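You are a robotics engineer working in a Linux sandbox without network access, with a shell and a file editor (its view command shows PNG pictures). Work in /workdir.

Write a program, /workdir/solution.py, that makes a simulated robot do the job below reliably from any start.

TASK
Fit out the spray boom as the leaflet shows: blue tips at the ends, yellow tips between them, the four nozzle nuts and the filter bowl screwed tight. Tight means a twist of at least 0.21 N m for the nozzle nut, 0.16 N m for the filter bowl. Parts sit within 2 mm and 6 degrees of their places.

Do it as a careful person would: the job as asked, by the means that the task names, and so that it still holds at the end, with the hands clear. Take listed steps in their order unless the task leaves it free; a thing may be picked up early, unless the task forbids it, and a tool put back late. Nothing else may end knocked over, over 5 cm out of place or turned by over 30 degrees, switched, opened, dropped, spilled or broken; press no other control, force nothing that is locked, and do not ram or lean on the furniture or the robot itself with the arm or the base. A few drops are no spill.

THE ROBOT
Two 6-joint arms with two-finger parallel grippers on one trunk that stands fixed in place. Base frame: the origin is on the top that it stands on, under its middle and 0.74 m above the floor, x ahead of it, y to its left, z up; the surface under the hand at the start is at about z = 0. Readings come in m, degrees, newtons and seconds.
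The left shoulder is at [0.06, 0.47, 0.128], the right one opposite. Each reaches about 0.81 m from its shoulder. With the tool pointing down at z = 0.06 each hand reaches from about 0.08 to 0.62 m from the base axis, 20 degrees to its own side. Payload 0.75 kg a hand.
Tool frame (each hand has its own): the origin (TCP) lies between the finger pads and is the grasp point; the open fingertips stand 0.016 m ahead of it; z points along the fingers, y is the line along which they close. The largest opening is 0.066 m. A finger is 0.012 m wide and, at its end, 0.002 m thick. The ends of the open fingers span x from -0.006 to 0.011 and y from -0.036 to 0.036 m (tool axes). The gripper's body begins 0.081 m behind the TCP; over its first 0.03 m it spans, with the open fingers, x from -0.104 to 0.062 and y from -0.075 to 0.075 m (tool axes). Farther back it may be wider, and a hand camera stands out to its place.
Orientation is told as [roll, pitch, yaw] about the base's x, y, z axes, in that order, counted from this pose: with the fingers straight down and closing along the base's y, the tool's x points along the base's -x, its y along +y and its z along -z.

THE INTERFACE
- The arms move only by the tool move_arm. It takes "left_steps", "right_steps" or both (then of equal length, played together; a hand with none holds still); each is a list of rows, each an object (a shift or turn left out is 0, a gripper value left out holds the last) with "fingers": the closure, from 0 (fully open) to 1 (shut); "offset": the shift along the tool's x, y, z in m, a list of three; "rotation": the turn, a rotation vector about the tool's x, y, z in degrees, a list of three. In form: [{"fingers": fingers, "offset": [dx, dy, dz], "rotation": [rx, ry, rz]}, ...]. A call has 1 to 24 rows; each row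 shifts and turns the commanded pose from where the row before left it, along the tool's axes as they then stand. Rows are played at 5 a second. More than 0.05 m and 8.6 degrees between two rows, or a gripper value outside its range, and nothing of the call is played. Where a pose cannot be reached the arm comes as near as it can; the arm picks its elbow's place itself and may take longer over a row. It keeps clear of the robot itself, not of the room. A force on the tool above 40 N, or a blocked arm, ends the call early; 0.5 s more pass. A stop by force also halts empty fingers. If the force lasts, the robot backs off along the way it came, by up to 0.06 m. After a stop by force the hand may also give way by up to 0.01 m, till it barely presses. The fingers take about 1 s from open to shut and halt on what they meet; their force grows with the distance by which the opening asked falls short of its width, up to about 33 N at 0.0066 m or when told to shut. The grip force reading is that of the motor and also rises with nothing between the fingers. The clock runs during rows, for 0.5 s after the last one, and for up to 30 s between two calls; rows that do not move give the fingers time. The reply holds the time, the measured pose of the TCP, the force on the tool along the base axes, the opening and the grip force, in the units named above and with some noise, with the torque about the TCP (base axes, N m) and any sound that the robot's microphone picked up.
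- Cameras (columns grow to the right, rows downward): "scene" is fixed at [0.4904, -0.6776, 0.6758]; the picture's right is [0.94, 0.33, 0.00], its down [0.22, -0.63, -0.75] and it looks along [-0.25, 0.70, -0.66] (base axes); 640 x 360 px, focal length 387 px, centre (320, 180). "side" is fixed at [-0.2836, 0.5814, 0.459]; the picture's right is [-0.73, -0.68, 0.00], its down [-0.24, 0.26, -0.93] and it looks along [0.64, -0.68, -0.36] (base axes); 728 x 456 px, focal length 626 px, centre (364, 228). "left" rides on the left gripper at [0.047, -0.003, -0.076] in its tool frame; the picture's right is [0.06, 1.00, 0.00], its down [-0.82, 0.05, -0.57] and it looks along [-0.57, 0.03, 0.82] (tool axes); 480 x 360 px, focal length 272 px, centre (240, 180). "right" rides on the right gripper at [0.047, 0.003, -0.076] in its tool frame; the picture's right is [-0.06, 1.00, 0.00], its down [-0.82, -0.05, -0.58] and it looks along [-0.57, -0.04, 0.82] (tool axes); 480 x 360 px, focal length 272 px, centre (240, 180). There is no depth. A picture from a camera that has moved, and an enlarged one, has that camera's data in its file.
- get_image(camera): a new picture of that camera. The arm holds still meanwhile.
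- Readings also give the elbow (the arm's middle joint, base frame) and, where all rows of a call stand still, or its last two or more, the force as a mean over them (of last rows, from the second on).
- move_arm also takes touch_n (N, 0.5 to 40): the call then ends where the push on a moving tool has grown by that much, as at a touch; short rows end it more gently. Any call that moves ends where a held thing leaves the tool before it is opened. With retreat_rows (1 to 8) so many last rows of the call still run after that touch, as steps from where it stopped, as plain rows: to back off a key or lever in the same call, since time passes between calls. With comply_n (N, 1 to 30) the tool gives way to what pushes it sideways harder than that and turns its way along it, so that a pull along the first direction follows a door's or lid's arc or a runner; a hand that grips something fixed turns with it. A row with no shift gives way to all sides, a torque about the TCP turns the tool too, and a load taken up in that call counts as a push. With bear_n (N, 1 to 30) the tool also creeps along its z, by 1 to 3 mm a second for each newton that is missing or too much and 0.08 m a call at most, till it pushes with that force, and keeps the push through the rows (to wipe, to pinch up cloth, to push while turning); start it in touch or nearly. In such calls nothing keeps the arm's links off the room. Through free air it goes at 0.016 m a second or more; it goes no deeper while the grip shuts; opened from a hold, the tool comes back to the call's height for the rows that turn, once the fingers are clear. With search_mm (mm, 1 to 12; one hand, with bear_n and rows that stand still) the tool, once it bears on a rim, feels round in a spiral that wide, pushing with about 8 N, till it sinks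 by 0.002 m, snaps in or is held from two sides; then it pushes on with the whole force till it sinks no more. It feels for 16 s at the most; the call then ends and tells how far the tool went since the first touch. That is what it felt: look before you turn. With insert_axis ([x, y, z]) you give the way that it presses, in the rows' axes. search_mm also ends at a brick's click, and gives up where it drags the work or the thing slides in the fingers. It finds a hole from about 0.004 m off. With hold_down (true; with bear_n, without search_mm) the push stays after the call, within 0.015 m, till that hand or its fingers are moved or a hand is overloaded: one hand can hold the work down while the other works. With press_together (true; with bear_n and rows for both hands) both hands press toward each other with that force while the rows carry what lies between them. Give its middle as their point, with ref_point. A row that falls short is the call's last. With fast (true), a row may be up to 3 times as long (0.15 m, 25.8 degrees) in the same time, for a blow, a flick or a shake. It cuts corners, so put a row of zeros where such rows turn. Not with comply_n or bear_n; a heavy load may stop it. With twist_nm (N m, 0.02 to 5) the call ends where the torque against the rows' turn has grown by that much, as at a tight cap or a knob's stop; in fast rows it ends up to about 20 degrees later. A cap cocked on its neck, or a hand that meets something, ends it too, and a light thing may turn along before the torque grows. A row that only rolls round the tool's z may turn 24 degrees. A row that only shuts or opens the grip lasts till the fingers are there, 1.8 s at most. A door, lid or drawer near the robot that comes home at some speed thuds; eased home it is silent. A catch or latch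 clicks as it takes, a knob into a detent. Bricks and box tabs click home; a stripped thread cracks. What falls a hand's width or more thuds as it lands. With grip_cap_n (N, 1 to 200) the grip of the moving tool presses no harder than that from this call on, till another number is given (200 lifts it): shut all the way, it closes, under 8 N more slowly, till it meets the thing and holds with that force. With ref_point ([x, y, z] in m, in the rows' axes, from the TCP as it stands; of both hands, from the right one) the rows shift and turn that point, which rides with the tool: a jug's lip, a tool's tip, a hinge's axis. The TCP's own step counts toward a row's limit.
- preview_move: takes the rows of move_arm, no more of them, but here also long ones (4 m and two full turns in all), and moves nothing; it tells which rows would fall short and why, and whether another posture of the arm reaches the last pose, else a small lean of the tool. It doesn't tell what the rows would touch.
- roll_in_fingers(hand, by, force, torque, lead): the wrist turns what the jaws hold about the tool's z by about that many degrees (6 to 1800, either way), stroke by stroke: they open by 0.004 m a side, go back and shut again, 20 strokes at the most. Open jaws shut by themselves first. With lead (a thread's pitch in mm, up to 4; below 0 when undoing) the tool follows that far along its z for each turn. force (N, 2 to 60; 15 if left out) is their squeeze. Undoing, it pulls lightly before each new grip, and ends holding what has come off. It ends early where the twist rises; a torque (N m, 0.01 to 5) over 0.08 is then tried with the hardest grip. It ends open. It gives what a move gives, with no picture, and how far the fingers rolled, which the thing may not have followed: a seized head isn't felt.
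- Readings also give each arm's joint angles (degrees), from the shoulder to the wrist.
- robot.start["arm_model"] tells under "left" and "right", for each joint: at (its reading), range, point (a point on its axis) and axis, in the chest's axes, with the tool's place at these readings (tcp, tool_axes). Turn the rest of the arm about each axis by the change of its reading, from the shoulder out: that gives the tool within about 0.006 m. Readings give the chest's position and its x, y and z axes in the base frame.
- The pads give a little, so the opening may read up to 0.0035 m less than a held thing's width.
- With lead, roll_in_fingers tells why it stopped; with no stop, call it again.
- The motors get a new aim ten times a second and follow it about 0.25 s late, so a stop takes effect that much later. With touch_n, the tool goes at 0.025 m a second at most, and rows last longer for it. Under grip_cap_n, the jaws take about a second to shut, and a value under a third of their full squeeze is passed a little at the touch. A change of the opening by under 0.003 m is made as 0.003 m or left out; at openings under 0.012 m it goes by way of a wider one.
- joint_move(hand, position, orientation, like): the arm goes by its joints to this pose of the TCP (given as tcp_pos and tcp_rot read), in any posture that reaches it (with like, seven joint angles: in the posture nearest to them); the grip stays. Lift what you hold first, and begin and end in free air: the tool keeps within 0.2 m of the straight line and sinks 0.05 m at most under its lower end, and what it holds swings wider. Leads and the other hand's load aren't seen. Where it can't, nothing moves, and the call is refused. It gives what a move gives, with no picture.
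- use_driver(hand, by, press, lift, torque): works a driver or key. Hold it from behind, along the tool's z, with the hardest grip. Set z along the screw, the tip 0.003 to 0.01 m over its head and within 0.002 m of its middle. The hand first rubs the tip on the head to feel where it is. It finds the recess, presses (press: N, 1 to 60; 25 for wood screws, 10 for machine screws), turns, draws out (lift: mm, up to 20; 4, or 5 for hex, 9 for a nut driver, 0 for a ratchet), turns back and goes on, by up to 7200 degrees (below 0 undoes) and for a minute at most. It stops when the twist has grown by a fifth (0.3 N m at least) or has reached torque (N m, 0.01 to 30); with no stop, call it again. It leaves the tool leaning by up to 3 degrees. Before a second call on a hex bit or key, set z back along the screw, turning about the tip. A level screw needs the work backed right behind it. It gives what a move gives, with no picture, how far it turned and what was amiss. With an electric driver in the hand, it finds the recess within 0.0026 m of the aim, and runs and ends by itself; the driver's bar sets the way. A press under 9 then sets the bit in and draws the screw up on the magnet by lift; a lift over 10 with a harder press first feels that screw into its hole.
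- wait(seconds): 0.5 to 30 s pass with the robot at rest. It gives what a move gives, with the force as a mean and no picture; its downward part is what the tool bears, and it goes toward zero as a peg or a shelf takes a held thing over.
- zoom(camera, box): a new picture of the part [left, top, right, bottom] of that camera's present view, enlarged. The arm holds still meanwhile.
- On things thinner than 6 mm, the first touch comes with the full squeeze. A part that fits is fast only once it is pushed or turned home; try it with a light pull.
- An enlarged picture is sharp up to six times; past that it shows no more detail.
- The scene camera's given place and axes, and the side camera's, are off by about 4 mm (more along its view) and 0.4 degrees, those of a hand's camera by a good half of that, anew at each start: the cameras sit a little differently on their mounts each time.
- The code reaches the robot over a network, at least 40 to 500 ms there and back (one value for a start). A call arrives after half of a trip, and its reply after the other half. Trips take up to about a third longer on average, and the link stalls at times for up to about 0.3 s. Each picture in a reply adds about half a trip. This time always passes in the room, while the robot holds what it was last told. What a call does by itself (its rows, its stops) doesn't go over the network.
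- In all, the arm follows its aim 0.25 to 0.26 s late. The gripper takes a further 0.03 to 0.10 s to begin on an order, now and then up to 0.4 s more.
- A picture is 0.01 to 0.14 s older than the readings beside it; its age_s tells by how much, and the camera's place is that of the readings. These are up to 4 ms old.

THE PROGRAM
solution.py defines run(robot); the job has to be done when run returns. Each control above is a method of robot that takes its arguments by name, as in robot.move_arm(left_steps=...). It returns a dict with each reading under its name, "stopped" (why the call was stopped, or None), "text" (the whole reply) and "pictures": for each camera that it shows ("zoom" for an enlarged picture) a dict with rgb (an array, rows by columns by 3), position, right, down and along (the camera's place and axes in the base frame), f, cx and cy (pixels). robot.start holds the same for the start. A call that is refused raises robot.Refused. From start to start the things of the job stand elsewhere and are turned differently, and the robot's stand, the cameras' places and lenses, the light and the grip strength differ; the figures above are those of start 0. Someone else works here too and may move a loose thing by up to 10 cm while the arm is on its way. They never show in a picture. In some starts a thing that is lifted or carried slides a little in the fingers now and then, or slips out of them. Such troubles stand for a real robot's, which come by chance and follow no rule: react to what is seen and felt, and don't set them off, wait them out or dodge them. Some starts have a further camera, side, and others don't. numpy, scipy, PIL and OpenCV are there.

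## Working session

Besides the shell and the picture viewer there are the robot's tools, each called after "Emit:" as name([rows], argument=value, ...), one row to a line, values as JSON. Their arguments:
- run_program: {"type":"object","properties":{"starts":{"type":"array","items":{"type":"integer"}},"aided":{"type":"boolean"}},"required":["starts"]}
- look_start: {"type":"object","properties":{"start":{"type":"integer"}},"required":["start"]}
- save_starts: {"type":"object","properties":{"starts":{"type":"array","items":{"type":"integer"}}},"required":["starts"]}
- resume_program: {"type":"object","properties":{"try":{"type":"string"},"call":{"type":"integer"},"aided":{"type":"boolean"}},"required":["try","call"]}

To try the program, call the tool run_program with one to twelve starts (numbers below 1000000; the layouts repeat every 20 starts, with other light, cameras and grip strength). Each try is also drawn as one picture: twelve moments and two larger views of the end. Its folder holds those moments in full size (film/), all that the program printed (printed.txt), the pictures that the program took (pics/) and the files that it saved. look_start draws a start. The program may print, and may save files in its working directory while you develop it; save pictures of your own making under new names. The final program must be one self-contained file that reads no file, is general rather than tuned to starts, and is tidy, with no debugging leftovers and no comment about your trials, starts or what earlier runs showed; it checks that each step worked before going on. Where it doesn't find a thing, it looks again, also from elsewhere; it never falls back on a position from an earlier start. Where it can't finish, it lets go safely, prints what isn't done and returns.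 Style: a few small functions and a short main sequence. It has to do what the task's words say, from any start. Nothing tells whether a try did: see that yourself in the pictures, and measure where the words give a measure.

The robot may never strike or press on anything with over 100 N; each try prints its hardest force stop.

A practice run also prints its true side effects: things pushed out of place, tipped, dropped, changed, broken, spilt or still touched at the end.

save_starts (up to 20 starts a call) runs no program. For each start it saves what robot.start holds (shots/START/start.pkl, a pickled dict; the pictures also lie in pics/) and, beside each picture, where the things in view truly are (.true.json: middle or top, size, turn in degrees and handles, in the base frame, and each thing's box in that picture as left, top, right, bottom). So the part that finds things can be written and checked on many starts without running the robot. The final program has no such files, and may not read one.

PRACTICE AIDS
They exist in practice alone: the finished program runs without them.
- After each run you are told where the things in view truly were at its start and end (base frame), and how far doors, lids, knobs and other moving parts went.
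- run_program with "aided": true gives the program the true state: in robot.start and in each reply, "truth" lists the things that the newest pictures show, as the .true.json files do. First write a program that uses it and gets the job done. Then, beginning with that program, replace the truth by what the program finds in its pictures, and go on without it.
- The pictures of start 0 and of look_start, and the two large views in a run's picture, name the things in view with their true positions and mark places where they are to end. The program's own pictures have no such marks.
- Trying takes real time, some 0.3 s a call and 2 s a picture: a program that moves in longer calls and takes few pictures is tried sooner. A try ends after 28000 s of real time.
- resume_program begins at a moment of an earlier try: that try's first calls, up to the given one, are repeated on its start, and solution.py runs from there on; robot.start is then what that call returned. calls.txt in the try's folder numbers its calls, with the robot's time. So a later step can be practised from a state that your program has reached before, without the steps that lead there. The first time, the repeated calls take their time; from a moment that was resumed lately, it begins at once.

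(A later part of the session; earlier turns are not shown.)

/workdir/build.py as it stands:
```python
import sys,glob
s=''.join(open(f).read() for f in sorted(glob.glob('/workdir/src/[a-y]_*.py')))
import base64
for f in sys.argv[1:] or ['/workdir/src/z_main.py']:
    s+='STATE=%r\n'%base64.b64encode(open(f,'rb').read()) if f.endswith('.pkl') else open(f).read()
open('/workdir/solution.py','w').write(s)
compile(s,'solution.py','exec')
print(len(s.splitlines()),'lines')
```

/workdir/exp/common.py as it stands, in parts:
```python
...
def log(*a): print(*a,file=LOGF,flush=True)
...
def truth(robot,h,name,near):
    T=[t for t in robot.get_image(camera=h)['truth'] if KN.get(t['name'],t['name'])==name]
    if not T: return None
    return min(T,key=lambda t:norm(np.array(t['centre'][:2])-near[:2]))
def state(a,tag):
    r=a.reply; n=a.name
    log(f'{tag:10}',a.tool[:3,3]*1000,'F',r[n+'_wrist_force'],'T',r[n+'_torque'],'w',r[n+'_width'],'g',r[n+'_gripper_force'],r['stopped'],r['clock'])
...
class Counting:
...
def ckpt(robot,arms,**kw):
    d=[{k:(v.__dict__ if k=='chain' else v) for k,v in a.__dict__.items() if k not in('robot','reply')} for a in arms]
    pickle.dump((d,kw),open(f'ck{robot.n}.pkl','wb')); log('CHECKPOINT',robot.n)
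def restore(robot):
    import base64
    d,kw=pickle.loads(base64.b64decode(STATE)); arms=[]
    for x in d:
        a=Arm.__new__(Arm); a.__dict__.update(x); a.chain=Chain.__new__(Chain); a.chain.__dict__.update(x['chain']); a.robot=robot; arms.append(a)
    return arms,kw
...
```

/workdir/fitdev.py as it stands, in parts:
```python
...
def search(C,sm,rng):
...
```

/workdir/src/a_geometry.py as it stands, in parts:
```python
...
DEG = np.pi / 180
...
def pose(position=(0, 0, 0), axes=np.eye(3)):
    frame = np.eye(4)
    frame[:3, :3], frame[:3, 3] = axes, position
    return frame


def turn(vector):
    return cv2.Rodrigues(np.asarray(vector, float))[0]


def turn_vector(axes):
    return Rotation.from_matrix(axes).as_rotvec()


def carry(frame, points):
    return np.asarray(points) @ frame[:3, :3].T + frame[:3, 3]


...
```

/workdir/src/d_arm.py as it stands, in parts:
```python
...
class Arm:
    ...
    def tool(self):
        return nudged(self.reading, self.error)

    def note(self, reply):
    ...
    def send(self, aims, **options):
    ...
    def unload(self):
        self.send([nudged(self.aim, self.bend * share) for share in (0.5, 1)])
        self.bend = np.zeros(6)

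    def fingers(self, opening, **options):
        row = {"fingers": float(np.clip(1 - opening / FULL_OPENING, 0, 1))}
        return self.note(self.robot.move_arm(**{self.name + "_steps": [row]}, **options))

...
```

```bash
cd /workdir; python3 - <<'E'
import re
L=open('runs/020_start7/log.txt').read().splitlines()
for i,l in enumerate(L):
    if l.startswith('   sink'):
        fz=float(re.search(r'F \[.*?, .*?, (.*?)\]',l).group(1))
        if fz<6.5 and L[i+1].startswith('   sink') and float(re.search(r'F \[.*?, .*?, (.*?)\]',L[i+1]).group(1))<6.5: continue
    print(l[:200])
E
```

```text
mount 1.0 [-2.27 -0.33 -4.56]
 localise first [ 7.02 -2.14  0.2 ] [-1.11 -1.03  2.8 ] 0.77 420
 part strainer [ 291.28 -176.78    1.31] 0.99 96
 part strainer [ 291.91 -176.58   -0.02] 0.93 123
   sink [ 0.71 -0.26 35.4 ] bend 0.1 0.2 F [0.6, 1.5, 4.9] tilt [-0.04  0.02]
at grip    [ 292.62 -176.84   35.4 ] F [0.6, 1.5, 4.9] T [-0.22, 0.26, -0.03] w 0.0367 g 0.0 None 25.8
shut       [ 292.72 -176.94   35.3 ] F [-0.5, -0.3, 5.7] T [-0.13, 0.16, -0.05] w 0.0175 g 25.7 None 26.9
lifted     [ 293.82 -176.14   66.6 ] F [1.4, 0.9, -8.0] T [0.34, -0.12, -0.04] w 0.0175 g 25.8 None 28.7
 in hand [ 0.79  0.35 35.31] -> [ 0.63  0.07 35.39] axis [ 0.19 -0.44] 0.9 106
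 localise wide [ 6.44 -1.76 -0.33] [-1.14 -1.22  3.02] 0.73 270
   sink [-0.1   0.52 76.29] bend -0.0 -0.1 F [-0.3, 0.6, 4.9] tilt [-0.36 -0.61]
 in hand [ 0.63  0.07 35.39] -> [ 0.72  0.08 35.31] axis [ 0.06 -0.45] 0.9 105
 localise near [ 6.18 -1.96 -0.37] [-0.95 -1.19  3.18] 0.7 265
  axis [ 0.29 -0.1 ]
   sink [ 0.12 -0.05 66.23] bend -0.4 -0.7 F [-0.1, 0.1, 4.6] tilt [-0.39 -0.43]
   sink [ 0.22  0.11 64.83] bend 0.2 0.4 F [0.3, 1.9, 6.6] tilt [-0.39 -0.33]
   sink [ 0.38  0.5  63.33] bend 0.7 1.4 F [-0.6, 0.5, 7.8] tilt [-0.29 -0.03]
   sink [ 0.48  0.6  62.83] bend 2.1 4.3 F [0.9, 1.3, 11.3] tilt [-0.29 -0.03]
   sink [ 0.18  0.62 61.23] bend 2.5 5.1 F [0.1, 4.9, 11.0] tilt [-0.29  0.17]
   sink [ 0.48  0.52 60.43] bend 3.7 7.5 F [-0.8, -3.5, 11.0] tilt [-0.29  0.17]
   sink [ 0.58  0.4  59.53] bend 4.8 9.7 F [-0.9, 0.0, 14.3] tilt [-0.29 -0.03]
in 9.5     [ 158.48 -159.66   94.83] F [-0.9, 0.0, 14.3] T [-0.37, 0.15, 0.01] w 0.0175 g 26.1 None 46.2
 in hand [ 0.72  0.08 35.31] -> [-1.81  0.29 36.71] axis [ 3.49 -0.98] 0.7 80
unloaded   [ 158.38 -159.66   94.73] F [0.0, -1.7, 3.3] T [0.32, -0.15, 0.02] w 0.0175 g 26.2 None 47.3
open       [ 158.38 -159.86   93.33] F [-1.3, -2.8, 1.6] T [0.29, -0.13, -0.02] w 0.0335 g 0.1 None 48.2
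up         [ 158.38 -159.46  116.33] F [0.5, 2.5, -6.7] T [0.33, -0.05, -0.01] w 0.0335 g 0.0 None 49.6
seated [-0.04  0.27  1.27] 0.9206349206349206
{'name': 'tip strainer', 'centre': [0.155, -0.16, 0.075], 'size': [0.019, 0.019, 0.03], 'yaw': 55.0, 'tilt': 0, 'foot_top_z': [0.06, 0.09]}
   sink [-0.06 -0.69 89.33] bend -0.3 -0.6 F [-1.8, -2.0, 4.8] tilt [ 0.02 -0.51]
   sink [ 0.04 -0.73 89.33] bend 1.7 3.4 F [-1.6, -4.9, 6.5] tilt [ 0.02 -0.61]
   sink [ 0.14 -0.4  89.03] bend 3.4 6.8 F [-0.9, -0.7, 12.4] tilt [ 0.02 -0.51]
   sink [ 0.14 -0.24 88.43] bend 4.7 9.6 F [-0.5, 1.2, 16.8] tilt [ 0.02 -0.31]
   sink [ 0.24 -0.27 88.23] bend 6.5 13.2 F [-0.1, -2.3, 17.8] tilt [ 0.02 -0.41]
   sink [ 0.54 -0.35 86.23] bend 6.5 13.1 F [-0.7, -0.5, 15.5] tilt [ 0.02 -0.32]
   sink [ 0.51 -0.68 85.24] bend 7.4 15.1 F [-0.4, 0.2, 16.9] tilt [-0.08 -0.42]
   sink [ 0.51 -0.28 83.94] bend 8.1 16.5 F [-0.2, 0.0, 18.3] tilt [-0.08 -0.42]
   sink [ 0.41 -0.73 80.74] bend 6.9 14.0 F [0.8, 0.7, 15.1] tilt [-0.08 -0.62]
   sink [ 0.51 -0.5  78.04] bend 6.1 12.5 F [0.2, 1.8, 18.0] tilt [-0.08 -0.51]
   sink [ 0.44 -0.38 76.73] bend 6.8 13.8 F [0.2, 0.0, 18.6] tilt [ 0.02 -0.42]
   sink [ 0.74 -0.54 75.23] bend 7.3 14.8 F [0.2, 1.6, 18.2] tilt [ 0.02 -0.31]
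   sink [ 0.34 -0.54 73.23] bend 7.2 14.7 F [1.0, 1.3, 18.7] tilt [ 0.02 -0.31]
   sink [ 0.64 -0.44 71.83] bend 7.8 15.8 F [0.7, 0.5, 24.7] tilt [ 0.02 -0.31]
   sink [ 0.67 -0.44 71.83] bend 9.8 19.8 F [-1.2, -4.9, 26.6] tilt [ 0.12 -0.31]
   sink [ 0.57 -0.44 71.83] bend 11.7 23.8 F [-1.7, -5.5, 26.8] tilt [ 0.12 -0.31]
   sink [ 0.54 -0.44 71.73] bend 13.6 27.6 F [-0.4, -1.9, 32.4] tilt [ 0.02 -0.31]
   sink [ 0.54 -0.44 71.73] bend 15.6 31.6 F [-2.7, -5.7, 33.0] tilt [ 0.02 -0.31]
pushed 28.1 [ 161.28 -160.36   88.03] F [-2.7, -5.7, 33.0] T [0.07, -0.08, 0.07] w 0.0127 g 0.0 None 66.6
{'name': 'tip strainer', 'centre': [0.155, -0.16, 0.058], 'size': [0.019, 0.019, 0.03], 'yaw': 56.0, 'tilt': 0, 'foot_top_z': [0.043, 0.073]}
 part yellow tip [ 305.81 -272.81    2.21] 1.0 56
 part yellow tip [ 304.76 -273.19    4.99] 0.95 79
   sink [-0.18 -0.07 30.33] bend 0.2 0.4 F [1.3, 1.3, 5.4] tilt [0.22 0.19]
at grip    [ 304.58 -273.26   30.33] F [1.3, 1.3, 5.4] T [-0.22, 0.27, 0.01] w 0.0305 g 0.0 None 83.9
shut       [ 304.28 -273.56   29.83] F [2.6, 1.1, 6.8] T [-0.23, 0.32, -0.01] w 0.0108 g 25.9 None 85.1
lifted     [ 305.18 -272.26   62.83] F [2.7, 1.0, -7.6] T [0.29, -0.18, -0.07] w 0.0108 g 25.4 None 86.8
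 in hand [-0.39  0.29 24.84] -> [-0.09 -0.12 24.28] axis [0.32 0.09] 0.94 46
 localise wide [ 6.15 -2.3  -0.16] [-1.03 -1.3   3.12] 0.7 265
   sink [-0.02  0.2  82.16] bend 0.0 0.0 F [0.7, 1.8, 5.0] tilt [-0.37 -0.19]
 in hand [-0.09 -0.12 24.28] -> [-0.05 -0.08 23.9 ] axis [0.81 0.03] 1.0 49
 localise near [ 5.85 -2.47  0.23] [-0.77 -1.46  3.34] 0.66 231
  axis [-0.67 -0.08]
   sink [ 0.21  0.48 69.13] bend 0.2 0.4 F [1.5, 1.0, 4.6] tilt [-0.22  0.08]
   sink [ 0.25  0.62 68.93] bend 2.0 4.0 F [0.8, 0.1, 12.4] tilt [-0.12  0.18]
   sink [ 0.25  0.72 68.83] bend 3.8 7.8 F [-0.2, 0.2, 14.1] tilt [-0.12  0.18]
   sink [ 0.27  0.76 68.83] bend 5.8 11.8 F [0.5, 0.7, 16.4] tilt [-0.32  0.27]
   sink [ 0.27  0.76 68.73] bend 7.6 15.6 F [1.1, -0.1, 21.2] tilt [-0.32  0.28]
   sink [ 0.27  0.76 68.73] bend 9.6 19.6 F [0.1, 0.1, 22.5] tilt [-0.32  0.28]
   sink [ 0.47  0.66 68.63] bend 11.5 23.4 F [1.4, 0.9, 25.3] tilt [-0.32  0.28]
   sink [ 0.37  0.8  68.03] bend 12.8 26.2 F [0.1, 1.1, 25.7] tilt [-0.31  0.38]
   sink [ 0.37  0.8  67.73] bend 14.5 29.6 F [-2.6, -7.9, 25.6] tilt [-0.31  0.38]
   sink [ 0.37  0.8  67.73] bend 16.4 33.6 F [-0.2, -5.4, 32.4] tilt [-0.31  0.38]
in 27.4    [ 157.45 -159.27   91.63] F [-0.2, -5.4, 32.4] T [-0.29, 0.03, 0.03] w 0.0108 g 26.1 None 109.4
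 in hand [-0.05 -0.08 23.9 ] -> [-0.01 -0.09 22.93] axis [0.65 0.11] 1.0 49
unloaded   [ 157.45 -159.27   91.73] F [0.1, 0.4, 10.9] T [-0.46, -0.03, 0.05] w 0.0108 g 26.4 None 110.5
open       [ 157.75 -157.57   91.23] F [0.6, 0.8, 3.6] T [-0.05, 0.02, -0.05] w 0.0267 g 0.1 None 111.5
up         [ 157.45 -157.67  114.23] F [0.0, 2.3, -7.4] T [0.31, -0.01, -0.04] w 0.0267 g 0.0 None 112.9
seated [ 0.18 -0.11  0.12] 1.0
{'name': 'yellow spray tip', 'centre': [0.155, -0.16, 0.078], 'size': [0.019, 0.019, 0.019], 'yaw': -77.0, 'tilt': 0, 'foot_top_z': [0.069, 0.088]}
 part filter [237.54 -62.45   1.06] 0.74 59
 part filter [237.73 -62.68   0.5 ] 0.69 75
   sink [-0.08 -0.69 42.53] bend 0.2 0.3 F [-0.5, -0.4, 3.5] tilt [-0.12 -0.03]
at grip    [237.65 -63.37  42.53] F [-0.5, -0.4, 3.5] T [-0.32, 0.08, 0.08] w 0.0356 g 0.1 None 125.0
shut       [236.95 -63.57  41.33] F [-2.1, -6.5, 1.2] T [0.23, -0.22, 0.01] w 0.0167 g 25.7 None 126.2
lifted     [238.15 -62.57  72.63] F [1.3, 2.2, -7.0] T [0.32, -0.04, -0.06] w 0.0167 g 26.1 None 128.0
 in hand [-1.15  1.05 40.82] -> [-1.49  0.86 40.34] axis [ 1.45 -1.69] 0.76 62
 localise wide [ 5.87 -1.94  0.65] [-0.67 -1.13  2.97] 0.85 264
   sink [-0.02 -0.3  60.89] bend -0.5 -0.8 F [0.9, 0.5, 3.8] tilt [-1.25 -1.74]
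 in hand [-1.49  0.86 40.34] -> [-1.41  0.84 40.28] axis [ 1.38 -1.69] 0.65 53
 localise near [ 5.89 -1.71  0.77] [-0.68 -1.21  3.08] 0.74 269
  axis [-0.26 -0.01]
   sink [-0.56  0.4  50.86] bend -0.6 -1.1 F [0.3, 1.1, 4.2] tilt [-1.07 -1.75]
   sink [-0.46  0.57 50.76] bend 1.3 2.1 F [0.7, 0.4, 8.9] tilt [-1.07 -1.65]
   sink [-0.36  0.44 49.56] bend 2.1 3.4 F [-0.5, -2.0, 6.8] tilt [-1.07 -1.56]
   sink [-0.36  0.44 49.26] bend 3.8 6.3 F [1.2, 0.6, 10.3] tilt [-1.07 -1.56]
   sink [-0.43  0.77 47.66] bend 4.2 7.0 F [0.5, -0.5, 11.8] tilt [-1.17 -1.66]
   sink [-0.5   0.77 47.66] bend 6.2 10.3 F [1.0, 0.7, 15.2] tilt [-1.27 -1.66]
   sink [-0.4   1.04 47.16] bend 7.7 12.8 F [0.6, 1.2, 14.8] tilt [-1.27 -1.56]
   sink [-0.43  0.91 45.26] bend 7.8 13.0 F [1.5, 4.7, 18.1] tilt [-1.17 -1.46]
   sink [-0.33  0.91 45.26] bend 9.8 16.4 F [0.8, 2.3, 21.2] tilt [-1.17 -1.46]
   sink [-0.33  0.91 45.26] bend 11.8 19.7 F [-0.1, 0.2, 22.0] tilt [-1.17 -1.46]
   sink [-0.4   0.91 45.26] bend 13.7 23.1 F [-1.2, -1.5, 23.4] tilt [-1.27 -1.46]
in 18.8    [156.09 -98.91  85.57] F [-1.2, -1.5, 23.4] T [-0.1, -0.18, 0.04] w 0.0165 g 26.2 None 148.2
 in hand [-1.41  0.84 40.28] -> [-1.07  0.58 40.25] axis [ 0.82 -1.17] 0.44 36
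unloaded   [155.99 -98.91  85.57] F [1.4, 2.6, 8.6] T [-0.34, -0.03, 0.05] w 0.0165 g 26.3 None 149.3
open       [155.89 -99.01  84.67] F [0.1, 2.8, 4.4] T [-0.33, 0.0, 0.0] w 0.0327 g 0.1 None 150.3
up         [155.59 -98.41 106.87] F [0.6, 1.7, -7.2] T [0.27, -0.19, 0.05] w 0.0327 g 0.1 None 151.7
seated [-0.37  0.86  1.2 ] 0.4864864864864865
{'name': 'line filter', 'centre': [0.155, -0.1, 0.065], 'size': [0.018, 0.018, 0.042], 'yaw': -110.0, 'tilt': 1, 'foot_top_z': [0.044, 0.086]}
 part nut [324.99 -20.35  -1.95] 0.68 45
 part nut [324.66 -20.97   0.69] 0.84 124
   sink [-0.87 -1.25 20.97] bend -1.7 -1.8 F [-5.4, -9.5, 0.8] tilt [-0.08 -0.04]
at grip    [323.79 -22.21  20.97] F [-5.4, -9.5, 0.8] T [-0.16, 0.02, -0.01] w 0.0467 g 0.1 None 163.9
shut       [323.99 -22.11  20.87] F [-7.6, -11.3, 1.2] T [0.05, -0.05, -0.02] w 0.0278 g 25.6 None 165.1
lifted     [325.19 -19.61  50.97] F [1.1, 2.7, -7.3] T [0.29, -0.11, -0.04] w 0.0278 g 26.1 None 166.9
 in hand [-0.7   1.16 20.18] -> [-0.7  -0.08 20.56] axis [ 0.14 -0.33] 0.78 112
 localise wide [ 6.35 -2.61 -0.2 ] [-0.71 -1.25  3.17] 0.67 278
   sink [ 0.    0.27 96.53] bend 1.0 2.0 F [0.6, 0.1, 3.9] tilt [-0.13 -0.37]
 in hand [-0.7  -0.08 20.56] -> [-0.75 -0.1  20.72] axis [-0.14 -0.35] 0.77 111
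 localise near [ 6.56 -2.59 -0.56] [-0.64 -1.23  3.23] 0.64 264
  axis [ 0.29 -0.12]
   sink [ 0.76  0.58 66.42] bend 1.2 2.5 F [0.2, 1.2, 3.9] tilt [-0.16 -0.11]
   sink [ 0.86 -0.26 64.12] bend 0.9 1.9 F [0.7, 0.0, 7.5] tilt [-0.16 -0.21]
   sink [ 0.86 -0.26 64.12] bend 2.9 5.9 F [1.2, 2.7, 12.7] tilt [-0.16 -0.21]
in 7.9     [ 157.16 -160.09   84.84] F [1.2, 2.7, 12.7] T [-0.39, 0.05, -0.01] w 0.0278 g 26.3 None 190.5
 in hand [-0.75 -0.1  20.72] -> [-0.69 -0.06 20.4 ] axis [ 0.83 -0.46] 0.81 116
{'name': 'nozzle nut', 'centre': [0.155, -0.16, 0.075], 'size': [0.029, 0.029, 0.02], 'yaw': -106.0, 'tilt': 0, 'foot_top_z': [0.065, 0.085]}
CHECKPOINT 215
```

```bash
cd /workdir && tail -3 runs/020_start7/calls.txt | cut -c1-200; cat > exp/e5.py <<'E'
def run(robot):
    robot=Counting(robot); robot.n=215
    (L,a),kw=restore(robot); a.note(robot.start); B=kw['B']; seat=carry(B,[0,-.06,.058])
    def roll(deg,n,lead=0,**o):
        step=pose([0,0,lead*deg/360/n],turn([0,0,deg*DEG/n])); aims=[a.aim@np.linalg.matrix_power(step,i+1) for i in range(n)]
        r=a.send(aims,**o); log(f'roll {deg:4} j',round(a.angles[5]/DEG,1),'lag',round((turn_vector(a.reading[:3,:3].T@a.aim[:3,:3])[2])/DEG,1),(a.tool[:3,3]-seat)*1000,'F',r['right_wrist_force'],'T',r['right_torque'],r['right_width'],r['stopped'],[l for l in r['text'].splitlines() if 'sound' in l.lower()])
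    a.unload(); roll(-96,4)
    for k in range(8):
        for i in range(8 if k<5 else 16): roll(24 if k<5 else 12,1,.002)
        log(truth(robot,a.name,'nut',seat))
        a.fingers(.039); roll(-192,8); a.fingers(0); state(a,'regrip')
        if k==4: ckpt(robot,[L,a],B=B)
E
python3 build.py exp/common.py runs/020_start7/ck215.pkl exp/e5.py
```

```text
213 190.5 s move_arm
214 190.6 s zoom
215 190.7 s get_image
573 lines
```

Emit:
resume_program(try="020_start7", call=215, aided=true)

```text
start 7: the program ran to its end; ended at 304 s after 122 calls; force stops 1, the hardest at 50 N; side effects: nb cap3 is still touched; picture: runs/021_start7/film.png
truly, at the start (base frame, m): tip strainer middle [0.32, -0.128, 0.015], turned -46.0 degrees; blue spray tip middle [0.318, -0.367, 0.016], turned -79.0 degrees; tip strainer middle [0.287, -0.176, 0.015], turned 55.0 degrees; yellow spray tip middle [0.299, -0.273, 0.016], turned -79.0 degrees; tip strainer middle [0.148, 0.203, 0.015], turned -116.0 degrees; yellow spray tip middle [0.352, -0.312, 0.016], turned -77.0 degrees; tip strainer middle [0.307, 0.257, 0.015], turned 50.0 degrees; blue spray tip middle [0.342, -0.265, 0.016], turned -81.0 degrees; line filter middle [0.234, -0.062, 0.021], turned -111.0 degrees; nozzle nut middle [0.44, 0.13, 0.01], turned 53.0 degrees; nozzle nut middle [0.335, 0.143, 0.01], turned -166.0 degrees; nozzle nut middle [0.349, 0.088, 0.01], turned -75.0 degrees; nozzle nut middle [0.32, -0.021, 0.01], turned -107.0 degrees; filter bowl middle [0.264, -0.118, 0.025], turned -59.0 degrees; strainer board middle [0.26, 0.09, 0.007], turned -90.0 degrees; leaflet middle [0.514, -0.222, 0.133], turned -88.0 degrees
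truly, at the end (base frame, m): tip strainer middle [0.32, -0.128, 0.015], turned -46.0 degrees; blue spray tip middle [0.318, -0.367, 0.016], turned -79.0 degrees; tip strainer middle [0.155, -0.159, 0.058], turned 56.0 degrees; yellow spray tip middle [0.154, -0.159, 0.079], turned -45.0 degrees; tip strainer middle [0.148, 0.203, 0.015], turned -116.0 degrees; yellow spray tip middle [0.352, -0.312, 0.016], turned -77.0 degrees; tip strainer middle [0.307, 0.257, 0.015], turned 50.0 degrees; blue spray tip middle [0.342, -0.265, 0.016], turned -81.0 degrees; line filter middle [0.154, -0.099, 0.065], turned -110.0 degrees; nozzle nut middle [0.44, 0.13, 0.01], turned 53.0 degrees; nozzle nut middle [0.335, 0.143, 0.01], turned -166.0 degrees; nozzle nut middle [0.349, 0.088, 0.01], turned -75.0 degrees; nozzle nut middle [0.154, -0.16, 0.07], turned 24.0 degrees; filter bowl middle [0.279, -0.043, 0.025], turned -58.0 degrees; spray boom middle [0.169, -0.1, 0.039], turned -90.0 degrees; red spray tip middle [0.309, -0.32, 0.016], turned -78.0 degrees
```

```bash
cd /workdir; cut -c1-170 $(ls -d runs/* | tail -1)/log.txt
```

```text
roll  -96 j 3.5 lag -24.8 [ -0.04 -19.99  26.54] F [-0.8, -4.1, 10.5] T [-0.21, -0.09, 0.1] 0.0 stopped in row 4 (right hand): the force on the tool passed its limit at 5
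roll   24 j 26.8 lag -23.8 [ -5.34 -17.49  26.74] F [-3.3, -3.7, 7.3] T [-0.3, 0.0, 0.09] 0.0 None []
roll   24 j 50.9 lag -23.8 [ -6.64 -15.69  27.14] F [-4.3, -3.6, 8.9] T [-0.25, -0.11, 0.11] 0.0 None []
roll   24 j 75.2 lag -23.4 [ -9.44 -14.19  27.14] F [-5.8, -5.6, 1.7] T [-0.14, -0.08, 0.12] 0.0 None []
roll   24 j 99.2 lag -23.8 [ -7.74 -14.59  27.14] F [-5.6, -7.4, 1.9] T [0.1, 0.02, -0.04] 0.0 None []
roll   24 j 123.3 lag -24.2 [ -5.34 -14.69  27.04] F [-3.4, -3.6, 2.7] T [-0.33, 0.05, 0.05] 0.0 None []
roll   24 j 147.2 lag -23.7 [ -7.34 -13.29  27.04] F [-4.1, -0.8, 5.8] T [-0.31, -0.01, 0.08] 0.0 None []
roll   24 j 170.8 lag -22.7 [-11.14 -11.69  26.94] F [-5.2, 1.4, 5.4] T [-0.34, -0.07, 0.18] 0.0 None []
roll   24 j 174.6 lag -2.8 [-11.64 -11.09  26.94] F [-6.3, -0.1, 5.1] T [-0.07, 0.08, 0.06] 0.0 None []
{'name': 'nozzle nut', 'centre': [0.165, -0.16, 0.077], 'size': [0.029, 0.029, 0.02], 'yaw': -103.0, 'tilt': 10, 'foot_top_z': [0.064, 0.089]}
roll -192 j -15.7 lag -6.0 [  1.96 -16.99  25.74] F [-0.6, -5.1, 2.9] T [0.28, -0.02, -0.13] 0.0392 None []
regrip     [ 158.56 -180.19   83.34] F [-0.7, -7.5, 8.5] T [0.36, -0.16, 0.04] w 0.0035 g 26.0 None 205.1
roll   24 j 6.5 lag -3.8 [ -1.84 -20.79  26.14] F [-2.5, -10.9, 11.7] T [0.38, -0.06, 0.11] 0.0 None []
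roll   24 j 31.0 lag -4.1 [ -4.94 -18.59  27.04] F [-4.5, -10.6, 12.0] T [-0.19, 0.09, 0.03] 0.0 None []
roll   24 j 55.0 lag -4.0 [ -6.54 -16.09  27.54] F [-4.1, -6.8, 7.7] T [-0.23, 0.17, 0.0] 0.0 None []
roll   24 j 78.8 lag -3.3 [ -8.94 -14.49  27.24] F [-6.0, -7.0, 6.4] T [-0.34, -0.11, 0.14] 0.0 None []
roll   24 j 102.9 lag -3.4 [ -8.94 -12.99  27.14] F [-6.3, -3.2, 4.7] T [0.06, -0.12, 0.02] 0.0 None []
roll   24 j 126.6 lag -3.6 [ -6.04 -13.79  26.14] F [-5.3, -7.9, 1.6] T [0.14, -0.18, 0.1] 0.0 None []
roll   24 j 150.6 lag -3.4 [ -8.44 -12.89  26.14] F [-3.4, 1.6, 7.2] T [-0.29, 0.02, 0.13] 0.0 None []
roll   24 j 174.3 lag -2.4 [-12.34 -10.89  25.84] F [-5.2, 3.0, 6.4] T [-0.34, -0.09, 0.21] 0.0 None []
{'name': 'nozzle nut', 'centre': [0.164, -0.16, 0.076], 'size': [0.029, 0.029, 0.02], 'yaw': 125.0, 'tilt': 9, 'foot_top_z': [0.063, 0.089]}
roll -192 j -15.5 lag -6.2 [  1.66 -17.19  25.14] F [-0.7, -6.6, 2.7] T [0.2, -0.04, -0.16] 0.0392 None []
regrip     [ 158.66 -180.59   82.54] F [-1.4, -8.2, 6.8] T [-0.1, -0.05, 0.13] w 0.0 g 19.7 None 216.5
roll   24 j 6.6 lag -4.1 [ -1.64 -20.59  24.94] F [-1.9, -8.5, 11.1] T [0.3, -0.11, 0.1] 0.0 None []
roll   24 j 30.3 lag -3.2 [ -8.34 -17.99  25.24] F [-6.3, -9.7, 9.1] T [-0.24, -0.04, 0.17] 0.0 None []
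roll   24 j 54.9 lag -3.8 [ -7.74 -15.79  26.84] F [-4.6, -5.6, 10.1] T [-0.19, 0.07, 0.03] 0.0 None []
roll   24 j 78.4 lag -3.2 [ -9.24 -13.79  26.84] F [-5.0, -3.2, 7.7] T [-0.34, -0.09, 0.15] 0.0 None []
roll   24 j 103.0 lag -3.6 [ -8.94 -12.39  26.64] F [-5.8, -3.4, 5.9] T [-0.08, 0.12, -0.08] 0.0 None []
roll   24 j 126.9 lag -3.8 [ -6.54 -13.29  25.74] F [-4.4, -2.9, 2.3] T [0.06, 0.02, 0.01] 0.0 None []
roll   24 j 150.6 lag -3.3 [ -8.44 -12.69  25.84] F [-5.5, -3.7, 2.0] T [0.09, -0.09, 0.09] 0.0 None []
roll   24 j 174.2 lag -2.5 [-12.24 -10.89  25.84] F [-7.6, -0.8, 3.2] T [0.18, -0.18, 0.17] 0.0 None []
{'name': 'nozzle nut', 'centre': [0.164, -0.16, 0.075], 'size': [0.029, 0.029, 0.02], 'yaw': 18.0, 'tilt': 9, 'foot_top_z': [0.062, 0.088]}
roll -192 j -15.5 lag -6.3 [  2.16 -16.79  24.64] F [2.1, -3.8, 3.8] T [0.2, -0.02, -0.16] 0.0394 None []
regrip     [ 158.76 -180.39   82.14] F [0.5, -9.2, 6.2] T [0.13, -0.13, 0.06] w 0.0 g 20.1 None 227.7
roll   24 j 6.8 lag -4.0 [ -2.84 -20.39  24.54] F [-2.7, -10.9, 13.1] T [0.37, -0.03, 0.11] 0.0 None []
roll   24 j 31.1 lag -4.0 [ -6.14 -18.49  25.44] F [-3.7, -8.0, 11.5] T [-0.24, 0.01, 0.15] 0.0 None []
roll   24 j 54.7 lag -3.4 [ -8.04 -15.89  26.34] F [-5.1, -5.5, 10.0] T [-0.21, 0.02, 0.07] 0.0 None []
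roll   24 j 78.6 lag -3.2 [ -9.14 -13.89  26.44] F [-5.3, -5.5, 7.1] T [-0.32, -0.03, 0.12] 0.0 None []
roll   24 j 103.0 lag -3.9 [ -7.64 -14.29  25.14] F [-5.1, -5.4, 3.6] T [0.05, 0.08, -0.05] 0.0 None []
roll   24 j 126.8 lag -3.6 [ -6.34 -14.09  24.84] F [-5.1, -4.8, 4.2] T [-0.08, -0.09, 0.03] 0.0 None []
roll   24 j 150.5 lag -3.2 [ -8.64 -12.99  24.74] F [-4.5, -0.6, 6.5] T [-0.28, -0.05, 0.17] 0.0 None []
roll   24 j 174.2 lag -2.2 [-12.34 -11.69  24.74] F [-6.5, -0.4, 6.4] T [-0.34, -0.06, 0.2] 0.0 None []
{'name': 'nozzle nut', 'centre': [0.164, -0.16, 0.075], 'size': [0.029, 0.029, 0.02], 'yaw': -99.0, 'tilt': 9, 'foot_top_z': [0.062, 0.087]}
roll -192 j -15.8 lag -6.0 [  1.86 -16.79  23.94] F [0.0, -3.1, 3.2] T [0.27, -0.02, -0.21] 0.0392 None []
regrip     [ 159.46 -180.29   81.54] F [0.3, -8.7, 5.4] T [-0.21, 0.06, -0.03] w 0.0 g 19.4 None 239.4
roll   24 j 6.4 lag -3.7 [ -3.44 -20.29  23.54] F [-1.8, -7.9, 11.5] T [0.15, 0.01, 0.17] 0.0 None []
roll   24 j 30.9 lag -4.1 [ -6.14 -18.39  25.14] F [-4.8, -7.5, 10.9] T [-0.24, 0.08, 0.08] 0.0 None []
roll   24 j 54.8 lag -3.6 [ -8.34 -15.89  25.54] F [-5.7, -7.8, 11.0] T [-0.19, 0.13, 0.03] 0.0 None []
roll   24 j 79.1 lag -3.6 [ -9.74 -13.79  25.54] F [-6.1, -7.2, 6.5] T [-0.09, 0.07, 0.01] 0.0 None []
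roll   24 j 102.8 lag -3.6 [ -8.54 -13.89  24.84] F [-5.5, -5.5, 5.4] T [0.05, -0.1, 0.02] 0.0 None []
roll   24 j 126.7 lag -3.6 [ -6.64 -13.49  24.04] F [-3.9, -0.7, 4.4] T [-0.16, -0.06, 0.13] 0.0 None []
roll   24 j 149.9 lag -2.8 [ -8.84 -12.49  23.94] F [-5.5, -1.0, 4.7] T [-0.13, -0.09, 0.16] 0.0 None []
roll   24 j 174.2 lag -2.2 [-12.84 -11.19  24.04] F [-7.1, 1.0, 4.5] T [-0.22, -0.05, 0.17] 0.0 None []
{'name': 'nozzle nut', 'centre': [0.164, -0.16, 0.074], 'size': [0.029, 0.029, 0.02], 'yaw': 149.0, 'tilt': 9, 'foot_top_z': [0.061, 0.087]}
roll -192 j -15.8 lag -6.1 [  1.96 -17.39  22.74] F [-0.5, -6.6, 1.8] T [0.34, -0.04, -0.16] 0.0389 None []
regrip     [ 159.96 -180.29   80.54] F [1.1, -5.5, 6.2] T [-0.25, 0.17, -0.01] w 0.0 g 20.5 None 251.0
CHECKPOINT 277
roll   12 j -5.6 lag -4.3 [  0.06 -20.89  22.64] F [0.3, -6.5, 11.6] T [-0.14, 0.22, 0.08] 0.0 None []
roll   12 j 6.1 lag -3.6 [ -3.84 -20.49  22.74] F [-3.6, -10.1, 11.8] T [0.27, -0.03, 0.12] 0.0 None []
roll   12 j 18.7 lag -3.9 [ -4.64 -20.09  23.44] F [-3.8, -8.8, 12.3] T [-0.17, 0.12, 0.09] 0.0 None []
roll   12 j 30.7 lag -3.8 [ -7.14 -18.19  23.84] F [-4.9, -6.9, 14.0] T [-0.16, 0.05, 0.15] 0.0 None []
roll   12 j 42.7 lag -3.4 [ -9.24 -16.19  24.14] F [-5.9, -7.7, 13.3] T [-0.26, -0.06, 0.19] 0.0 None []
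roll   12 j 54.6 lag -3.4 [ -9.14 -14.79  24.64] F [-6.9, -6.9, 10.4] T [-0.25, 0.06, 0.06] 0.0 None []
roll   12 j 66.3 lag -3.1 [ -8.94 -13.89  24.74] F [-6.3, -5.5, 7.8] T [-0.22, -0.05, 0.14] 0.0 None []
roll   12 j 78.6 lag -3.2 [-10.24 -12.49  24.34] F [-5.2, -0.1, 9.2] T [-0.29, -0.06, 0.13] 0.0 None []
roll   12 j 90.8 lag -3.2 [-11.14 -11.39  24.34] F [-9.0, -7.9, 5.3] T [0.26, -0.23, 0.13] 0.0 None []
roll   12 j 103.0 lag -3.4 [-10.84 -11.29  24.34] F [-4.2, 2.5, 10.0] T [-0.34, -0.01, 0.07] 0.0 None []
roll   12 j 115.0 lag -3.4 [ -9.94 -10.39  24.04] F [-5.6, -1.2, 6.6] T [0.08, -0.04, 0.02] 0.0 None []
roll   12 j 127.1 lag -3.9 [ -7.94 -11.29  23.54] F [-5.3, -3.5, 4.3] T [0.38, -0.01, -0.06] 0.0 None []
roll   12 j 138.9 lag -3.6 [ -7.94 -11.29  23.44] F [-3.4, 3.1, 9.3] T [-0.35, -0.05, 0.09] 0.0 None []
roll   12 j 150.4 lag -3.0 [ -8.74 -10.99  23.54] F [-4.8, 3.8, 8.9] T [-0.34, -0.08, 0.14] 0.0 None []
roll   12 j 162.6 lag -2.9 [-10.44 -10.59  23.64] F [-6.2, -1.2, 4.1] T [0.09, -0.16, 0.15] 0.0 None []
roll   12 j 174.2 lag -2.5 [-12.64 -10.19  23.64] F [-5.7, 1.2, 4.2] T [0.04, -0.11, 0.14] 0.0 None []
{'name': 'nozzle nut', 'centre': [0.164, -0.16, 0.073], 'size': [0.029, 0.029, 0.02], 'yaw': 41.0, 'tilt': 9, 'foot_top_z': [0.06, 0.087]}
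roll -192 j -15.9 lag -5.9 [  1.86 -17.09  21.14] F [-0.1, -7.2, 3.9] T [0.26, -0.04, -0.13] 0.0392 None []
regrip     [ 160.46 -178.19   78.94] F [0.8, -7.1, 7.5] T [0.01, -0.18, 0.08] w 0.013 g 26.3 None 268.6
roll   12 j -5.2 lag -4.3 [ -0.64 -17.99  20.94] F [-0.4, -5.0, 9.4] T [0.34, -0.1, 0.13] 0.0127 None []
roll   12 j 6.6 lag -4.0 [ -4.44 -17.09  21.04] F [-2.8, -3.1, 10.6] T [-0.23, 0.22, 0.08] 0.0127 None []
roll   12 j 19.3 lag -4.4 [ -6.04 -17.09  22.34] F [-0.5, -3.0, -1.1] T [0.22, -0.15, 0.05] 0.0 stopped in row 1 (right hand): the held thing left the tool; the commanded
roll   12 j 30.8 lag -3.9 [ -7.04 -16.79  22.24] F [1.3, 7.0, 3.9] T [-0.31, 0.05, 0.04] 0.0 None []
roll   12 j 42.7 lag -3.6 [ -8.54 -16.39  22.24] F [-1.5, -0.5, 1.0] T [0.27, -0.17, 0.04] 0.0 None []
roll   12 j 55.0 lag -3.7 [ -9.34 -16.19  22.54] F [-1.8, -0.4, 1.5] T [-0.06, 0.12, -0.02] 0.0 None []
roll   12 j 67.0 lag -3.6 [ -9.44 -16.09  22.64] F [-2.5, -0.1, -0.1] T [0.1, -0.13, 0.05] 0.0 None []
roll   12 j 79.2 lag -3.7 [ -9.84 -15.69  22.64] F [-1.4, 4.0, 2.5] T [-0.25, 0.2, 0.0] 0.0 None []
roll   12 j 91.3 lag -3.9 [ -9.34 -15.79  22.64] F [-2.7, -0.2, 2.7] T [-0.21, 0.17, -0.04] 0.0 None []
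roll   12 j 102.7 lag -3.9 [ -6.34 -16.89  22.44] F [-1.2, -1.4, 2.1] T [-0.16, -0.03, 0.04] 0.0 None []
roll   12 j 115.3 lag -4.4 [ -5.24 -16.89  22.14] F [0.5, -0.7, 3.0] T [-0.26, 0.15, -0.02] 0.0 None []
roll   12 j 127.1 lag -4.2 [ -5.64 -16.79  22.14] F [0.5, 0.7, 0.5] T [0.0, -0.1, 0.05] 0.0 None []
roll   12 j 138.7 lag -3.6 [ -7.64 -15.99  22.04] F [-0.9, -0.8, 1.9] T [0.03, -0.08, 0.02] 0.0 None []
roll   12 j 150.7 lag -3.4 [ -9.74 -15.69  22.24] F [-0.2, 7.6, 5.7] T [-0.33, -0.02, 0.13] 0.0 None []
roll   12 j 162.6 lag -3.1 [-11.74 -14.99  22.14] F [-2.1, 5.7, 4.5] T [-0.21, 0.1, 0.01] 0.0 None []
roll   12 j 174.5 lag -2.8 [-13.64 -13.99  21.94] F [-4.2, 1.9, 1.9] T [0.12, -0.2, 0.14] 0.0 None []
{'name': 'nozzle nut', 'centre': [0.163, -0.16, 0.073], 'size': [0.029, 0.029, 0.02], 'yaw': -90.0, 'tilt': 8, 'foot_top_z': [0.061, 0.085]}
roll -192 j -15.4 lag -6.2 [ -2.94 -19.79  22.14] F [1.6, -3.2, 3.2] T [0.35, -0.04, -0.17] 0.0389 None []
regrip     [ 155.26 -180.49   80.14] F [1.9, -3.1, 5.5] T [-0.2, -0.06, 0.06] w 0.0 g 20.0 None 286.9
roll   12 j -5.7 lag -3.9 [ -2.54 -20.89  22.04] F [-0.2, -6.5, 4.8] T [0.29, -0.14, 0.07] 0.0 None []
roll   12 j 6.9 lag -4.3 [ -2.74 -21.19  21.74] F [2.0, -2.0, 6.9] T [-0.29, 0.15, 0.01] 0.0 None []
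roll   12 j 19.0 lag -4.1 [ -6.54 -20.29  21.74] F [-1.3, -6.6, 7.0] T [-0.01, 0.06, 0.05] 0.0 None []
roll   12 j 30.2 lag -3.1 [ -9.34 -19.39  21.94] F [-4.2, -7.0, 6.4] T [0.05, -0.09, 0.14] 0.0 None []
roll   12 j 42.9 lag -3.8 [-10.34 -18.59  22.04] F [-2.1, -1.5, 9.6] T [-0.21, 0.15, -0.01] 0.0 None []
roll   12 j 54.5 lag -3.3 [-10.94 -17.99  22.34] F [-5.1, -6.2, 7.1] T [-0.24, 0.1, 0.06] 0.0 None []
roll   12 j 66.7 lag -3.3 [-10.84 -17.29  22.84] F [-3.0, -4.1, 6.8] T [-0.27, 0.05, 0.04] 0.0 None []
roll   12 j 78.7 lag -3.2 [-11.24 -15.79  22.74] F [-3.2, -1.9, 7.9] T [-0.23, 0.13, 0.0] 0.0 None []
roll   12 j 90.5 lag -3.4 [ -8.74 -15.99  22.54] F [-1.9, -1.8, 4.1] T [-0.31, 0.17, -0.05] 0.0 None []
roll   12 j 102.8 lag -3.9 [ -8.04 -16.59  21.94] F [-2.4, -5.9, 2.9] T [0.23, 0.0, -0.04] 0.0 None []
roll   12 j 114.6 lag -3.7 [ -7.94 -16.59  21.84] F [-3.0, -3.3, 3.6] T [-0.08, -0.06, 0.04] 0.0 None []
roll   12 j 126.6 lag -3.7 [ -8.44 -16.49  21.84] F [-3.8, -6.1, 3.2] T [0.03, 0.0, 0.03] 0.0 None []
roll   12 j 138.6 lag -3.5 [ -8.44 -15.89  21.94] F [-3.9, -4.9, 4.0] T [0.28, -0.2, 0.07] 0.0 None []
roll   12 j 150.3 lag -3.2 [ -9.84 -15.29  22.04] F [-4.2, -1.3, 3.1] T [-0.16, -0.11, 0.14] 0.0 None []
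roll   12 j 162.0 lag -2.8 [-11.94 -14.49  21.84] F [-4.2, 1.0, 6.6] T [-0.33, -0.08, 0.13] 0.0 None []
roll   12 j 174.3 lag -2.6 [-13.84 -12.89  21.94] F [-6.3, -2.6, 3.6] T [0.29, -0.19, 0.15] 0.0 None []
{'name': 'nozzle nut', 'centre': [0.163, -0.16, 0.072], 'size': [0.029, 0.029, 0.02], 'yaw': 132.0, 'tilt': 8, 'foot_top_z': [0.059, 0.085]}
roll -192 j -15.3 lag -6.2 [ -1.74 -19.39  20.74] F [1.9, -1.7, 6.2] T [0.34, -0.15, -0.21] 0.0392 None []
regrip     [ 156.36 -180.59   78.64] F [2.9, -2.6, 5.8] T [-0.19, -0.05, 0.02] w 0.0 g 19.5 None 304.4
```

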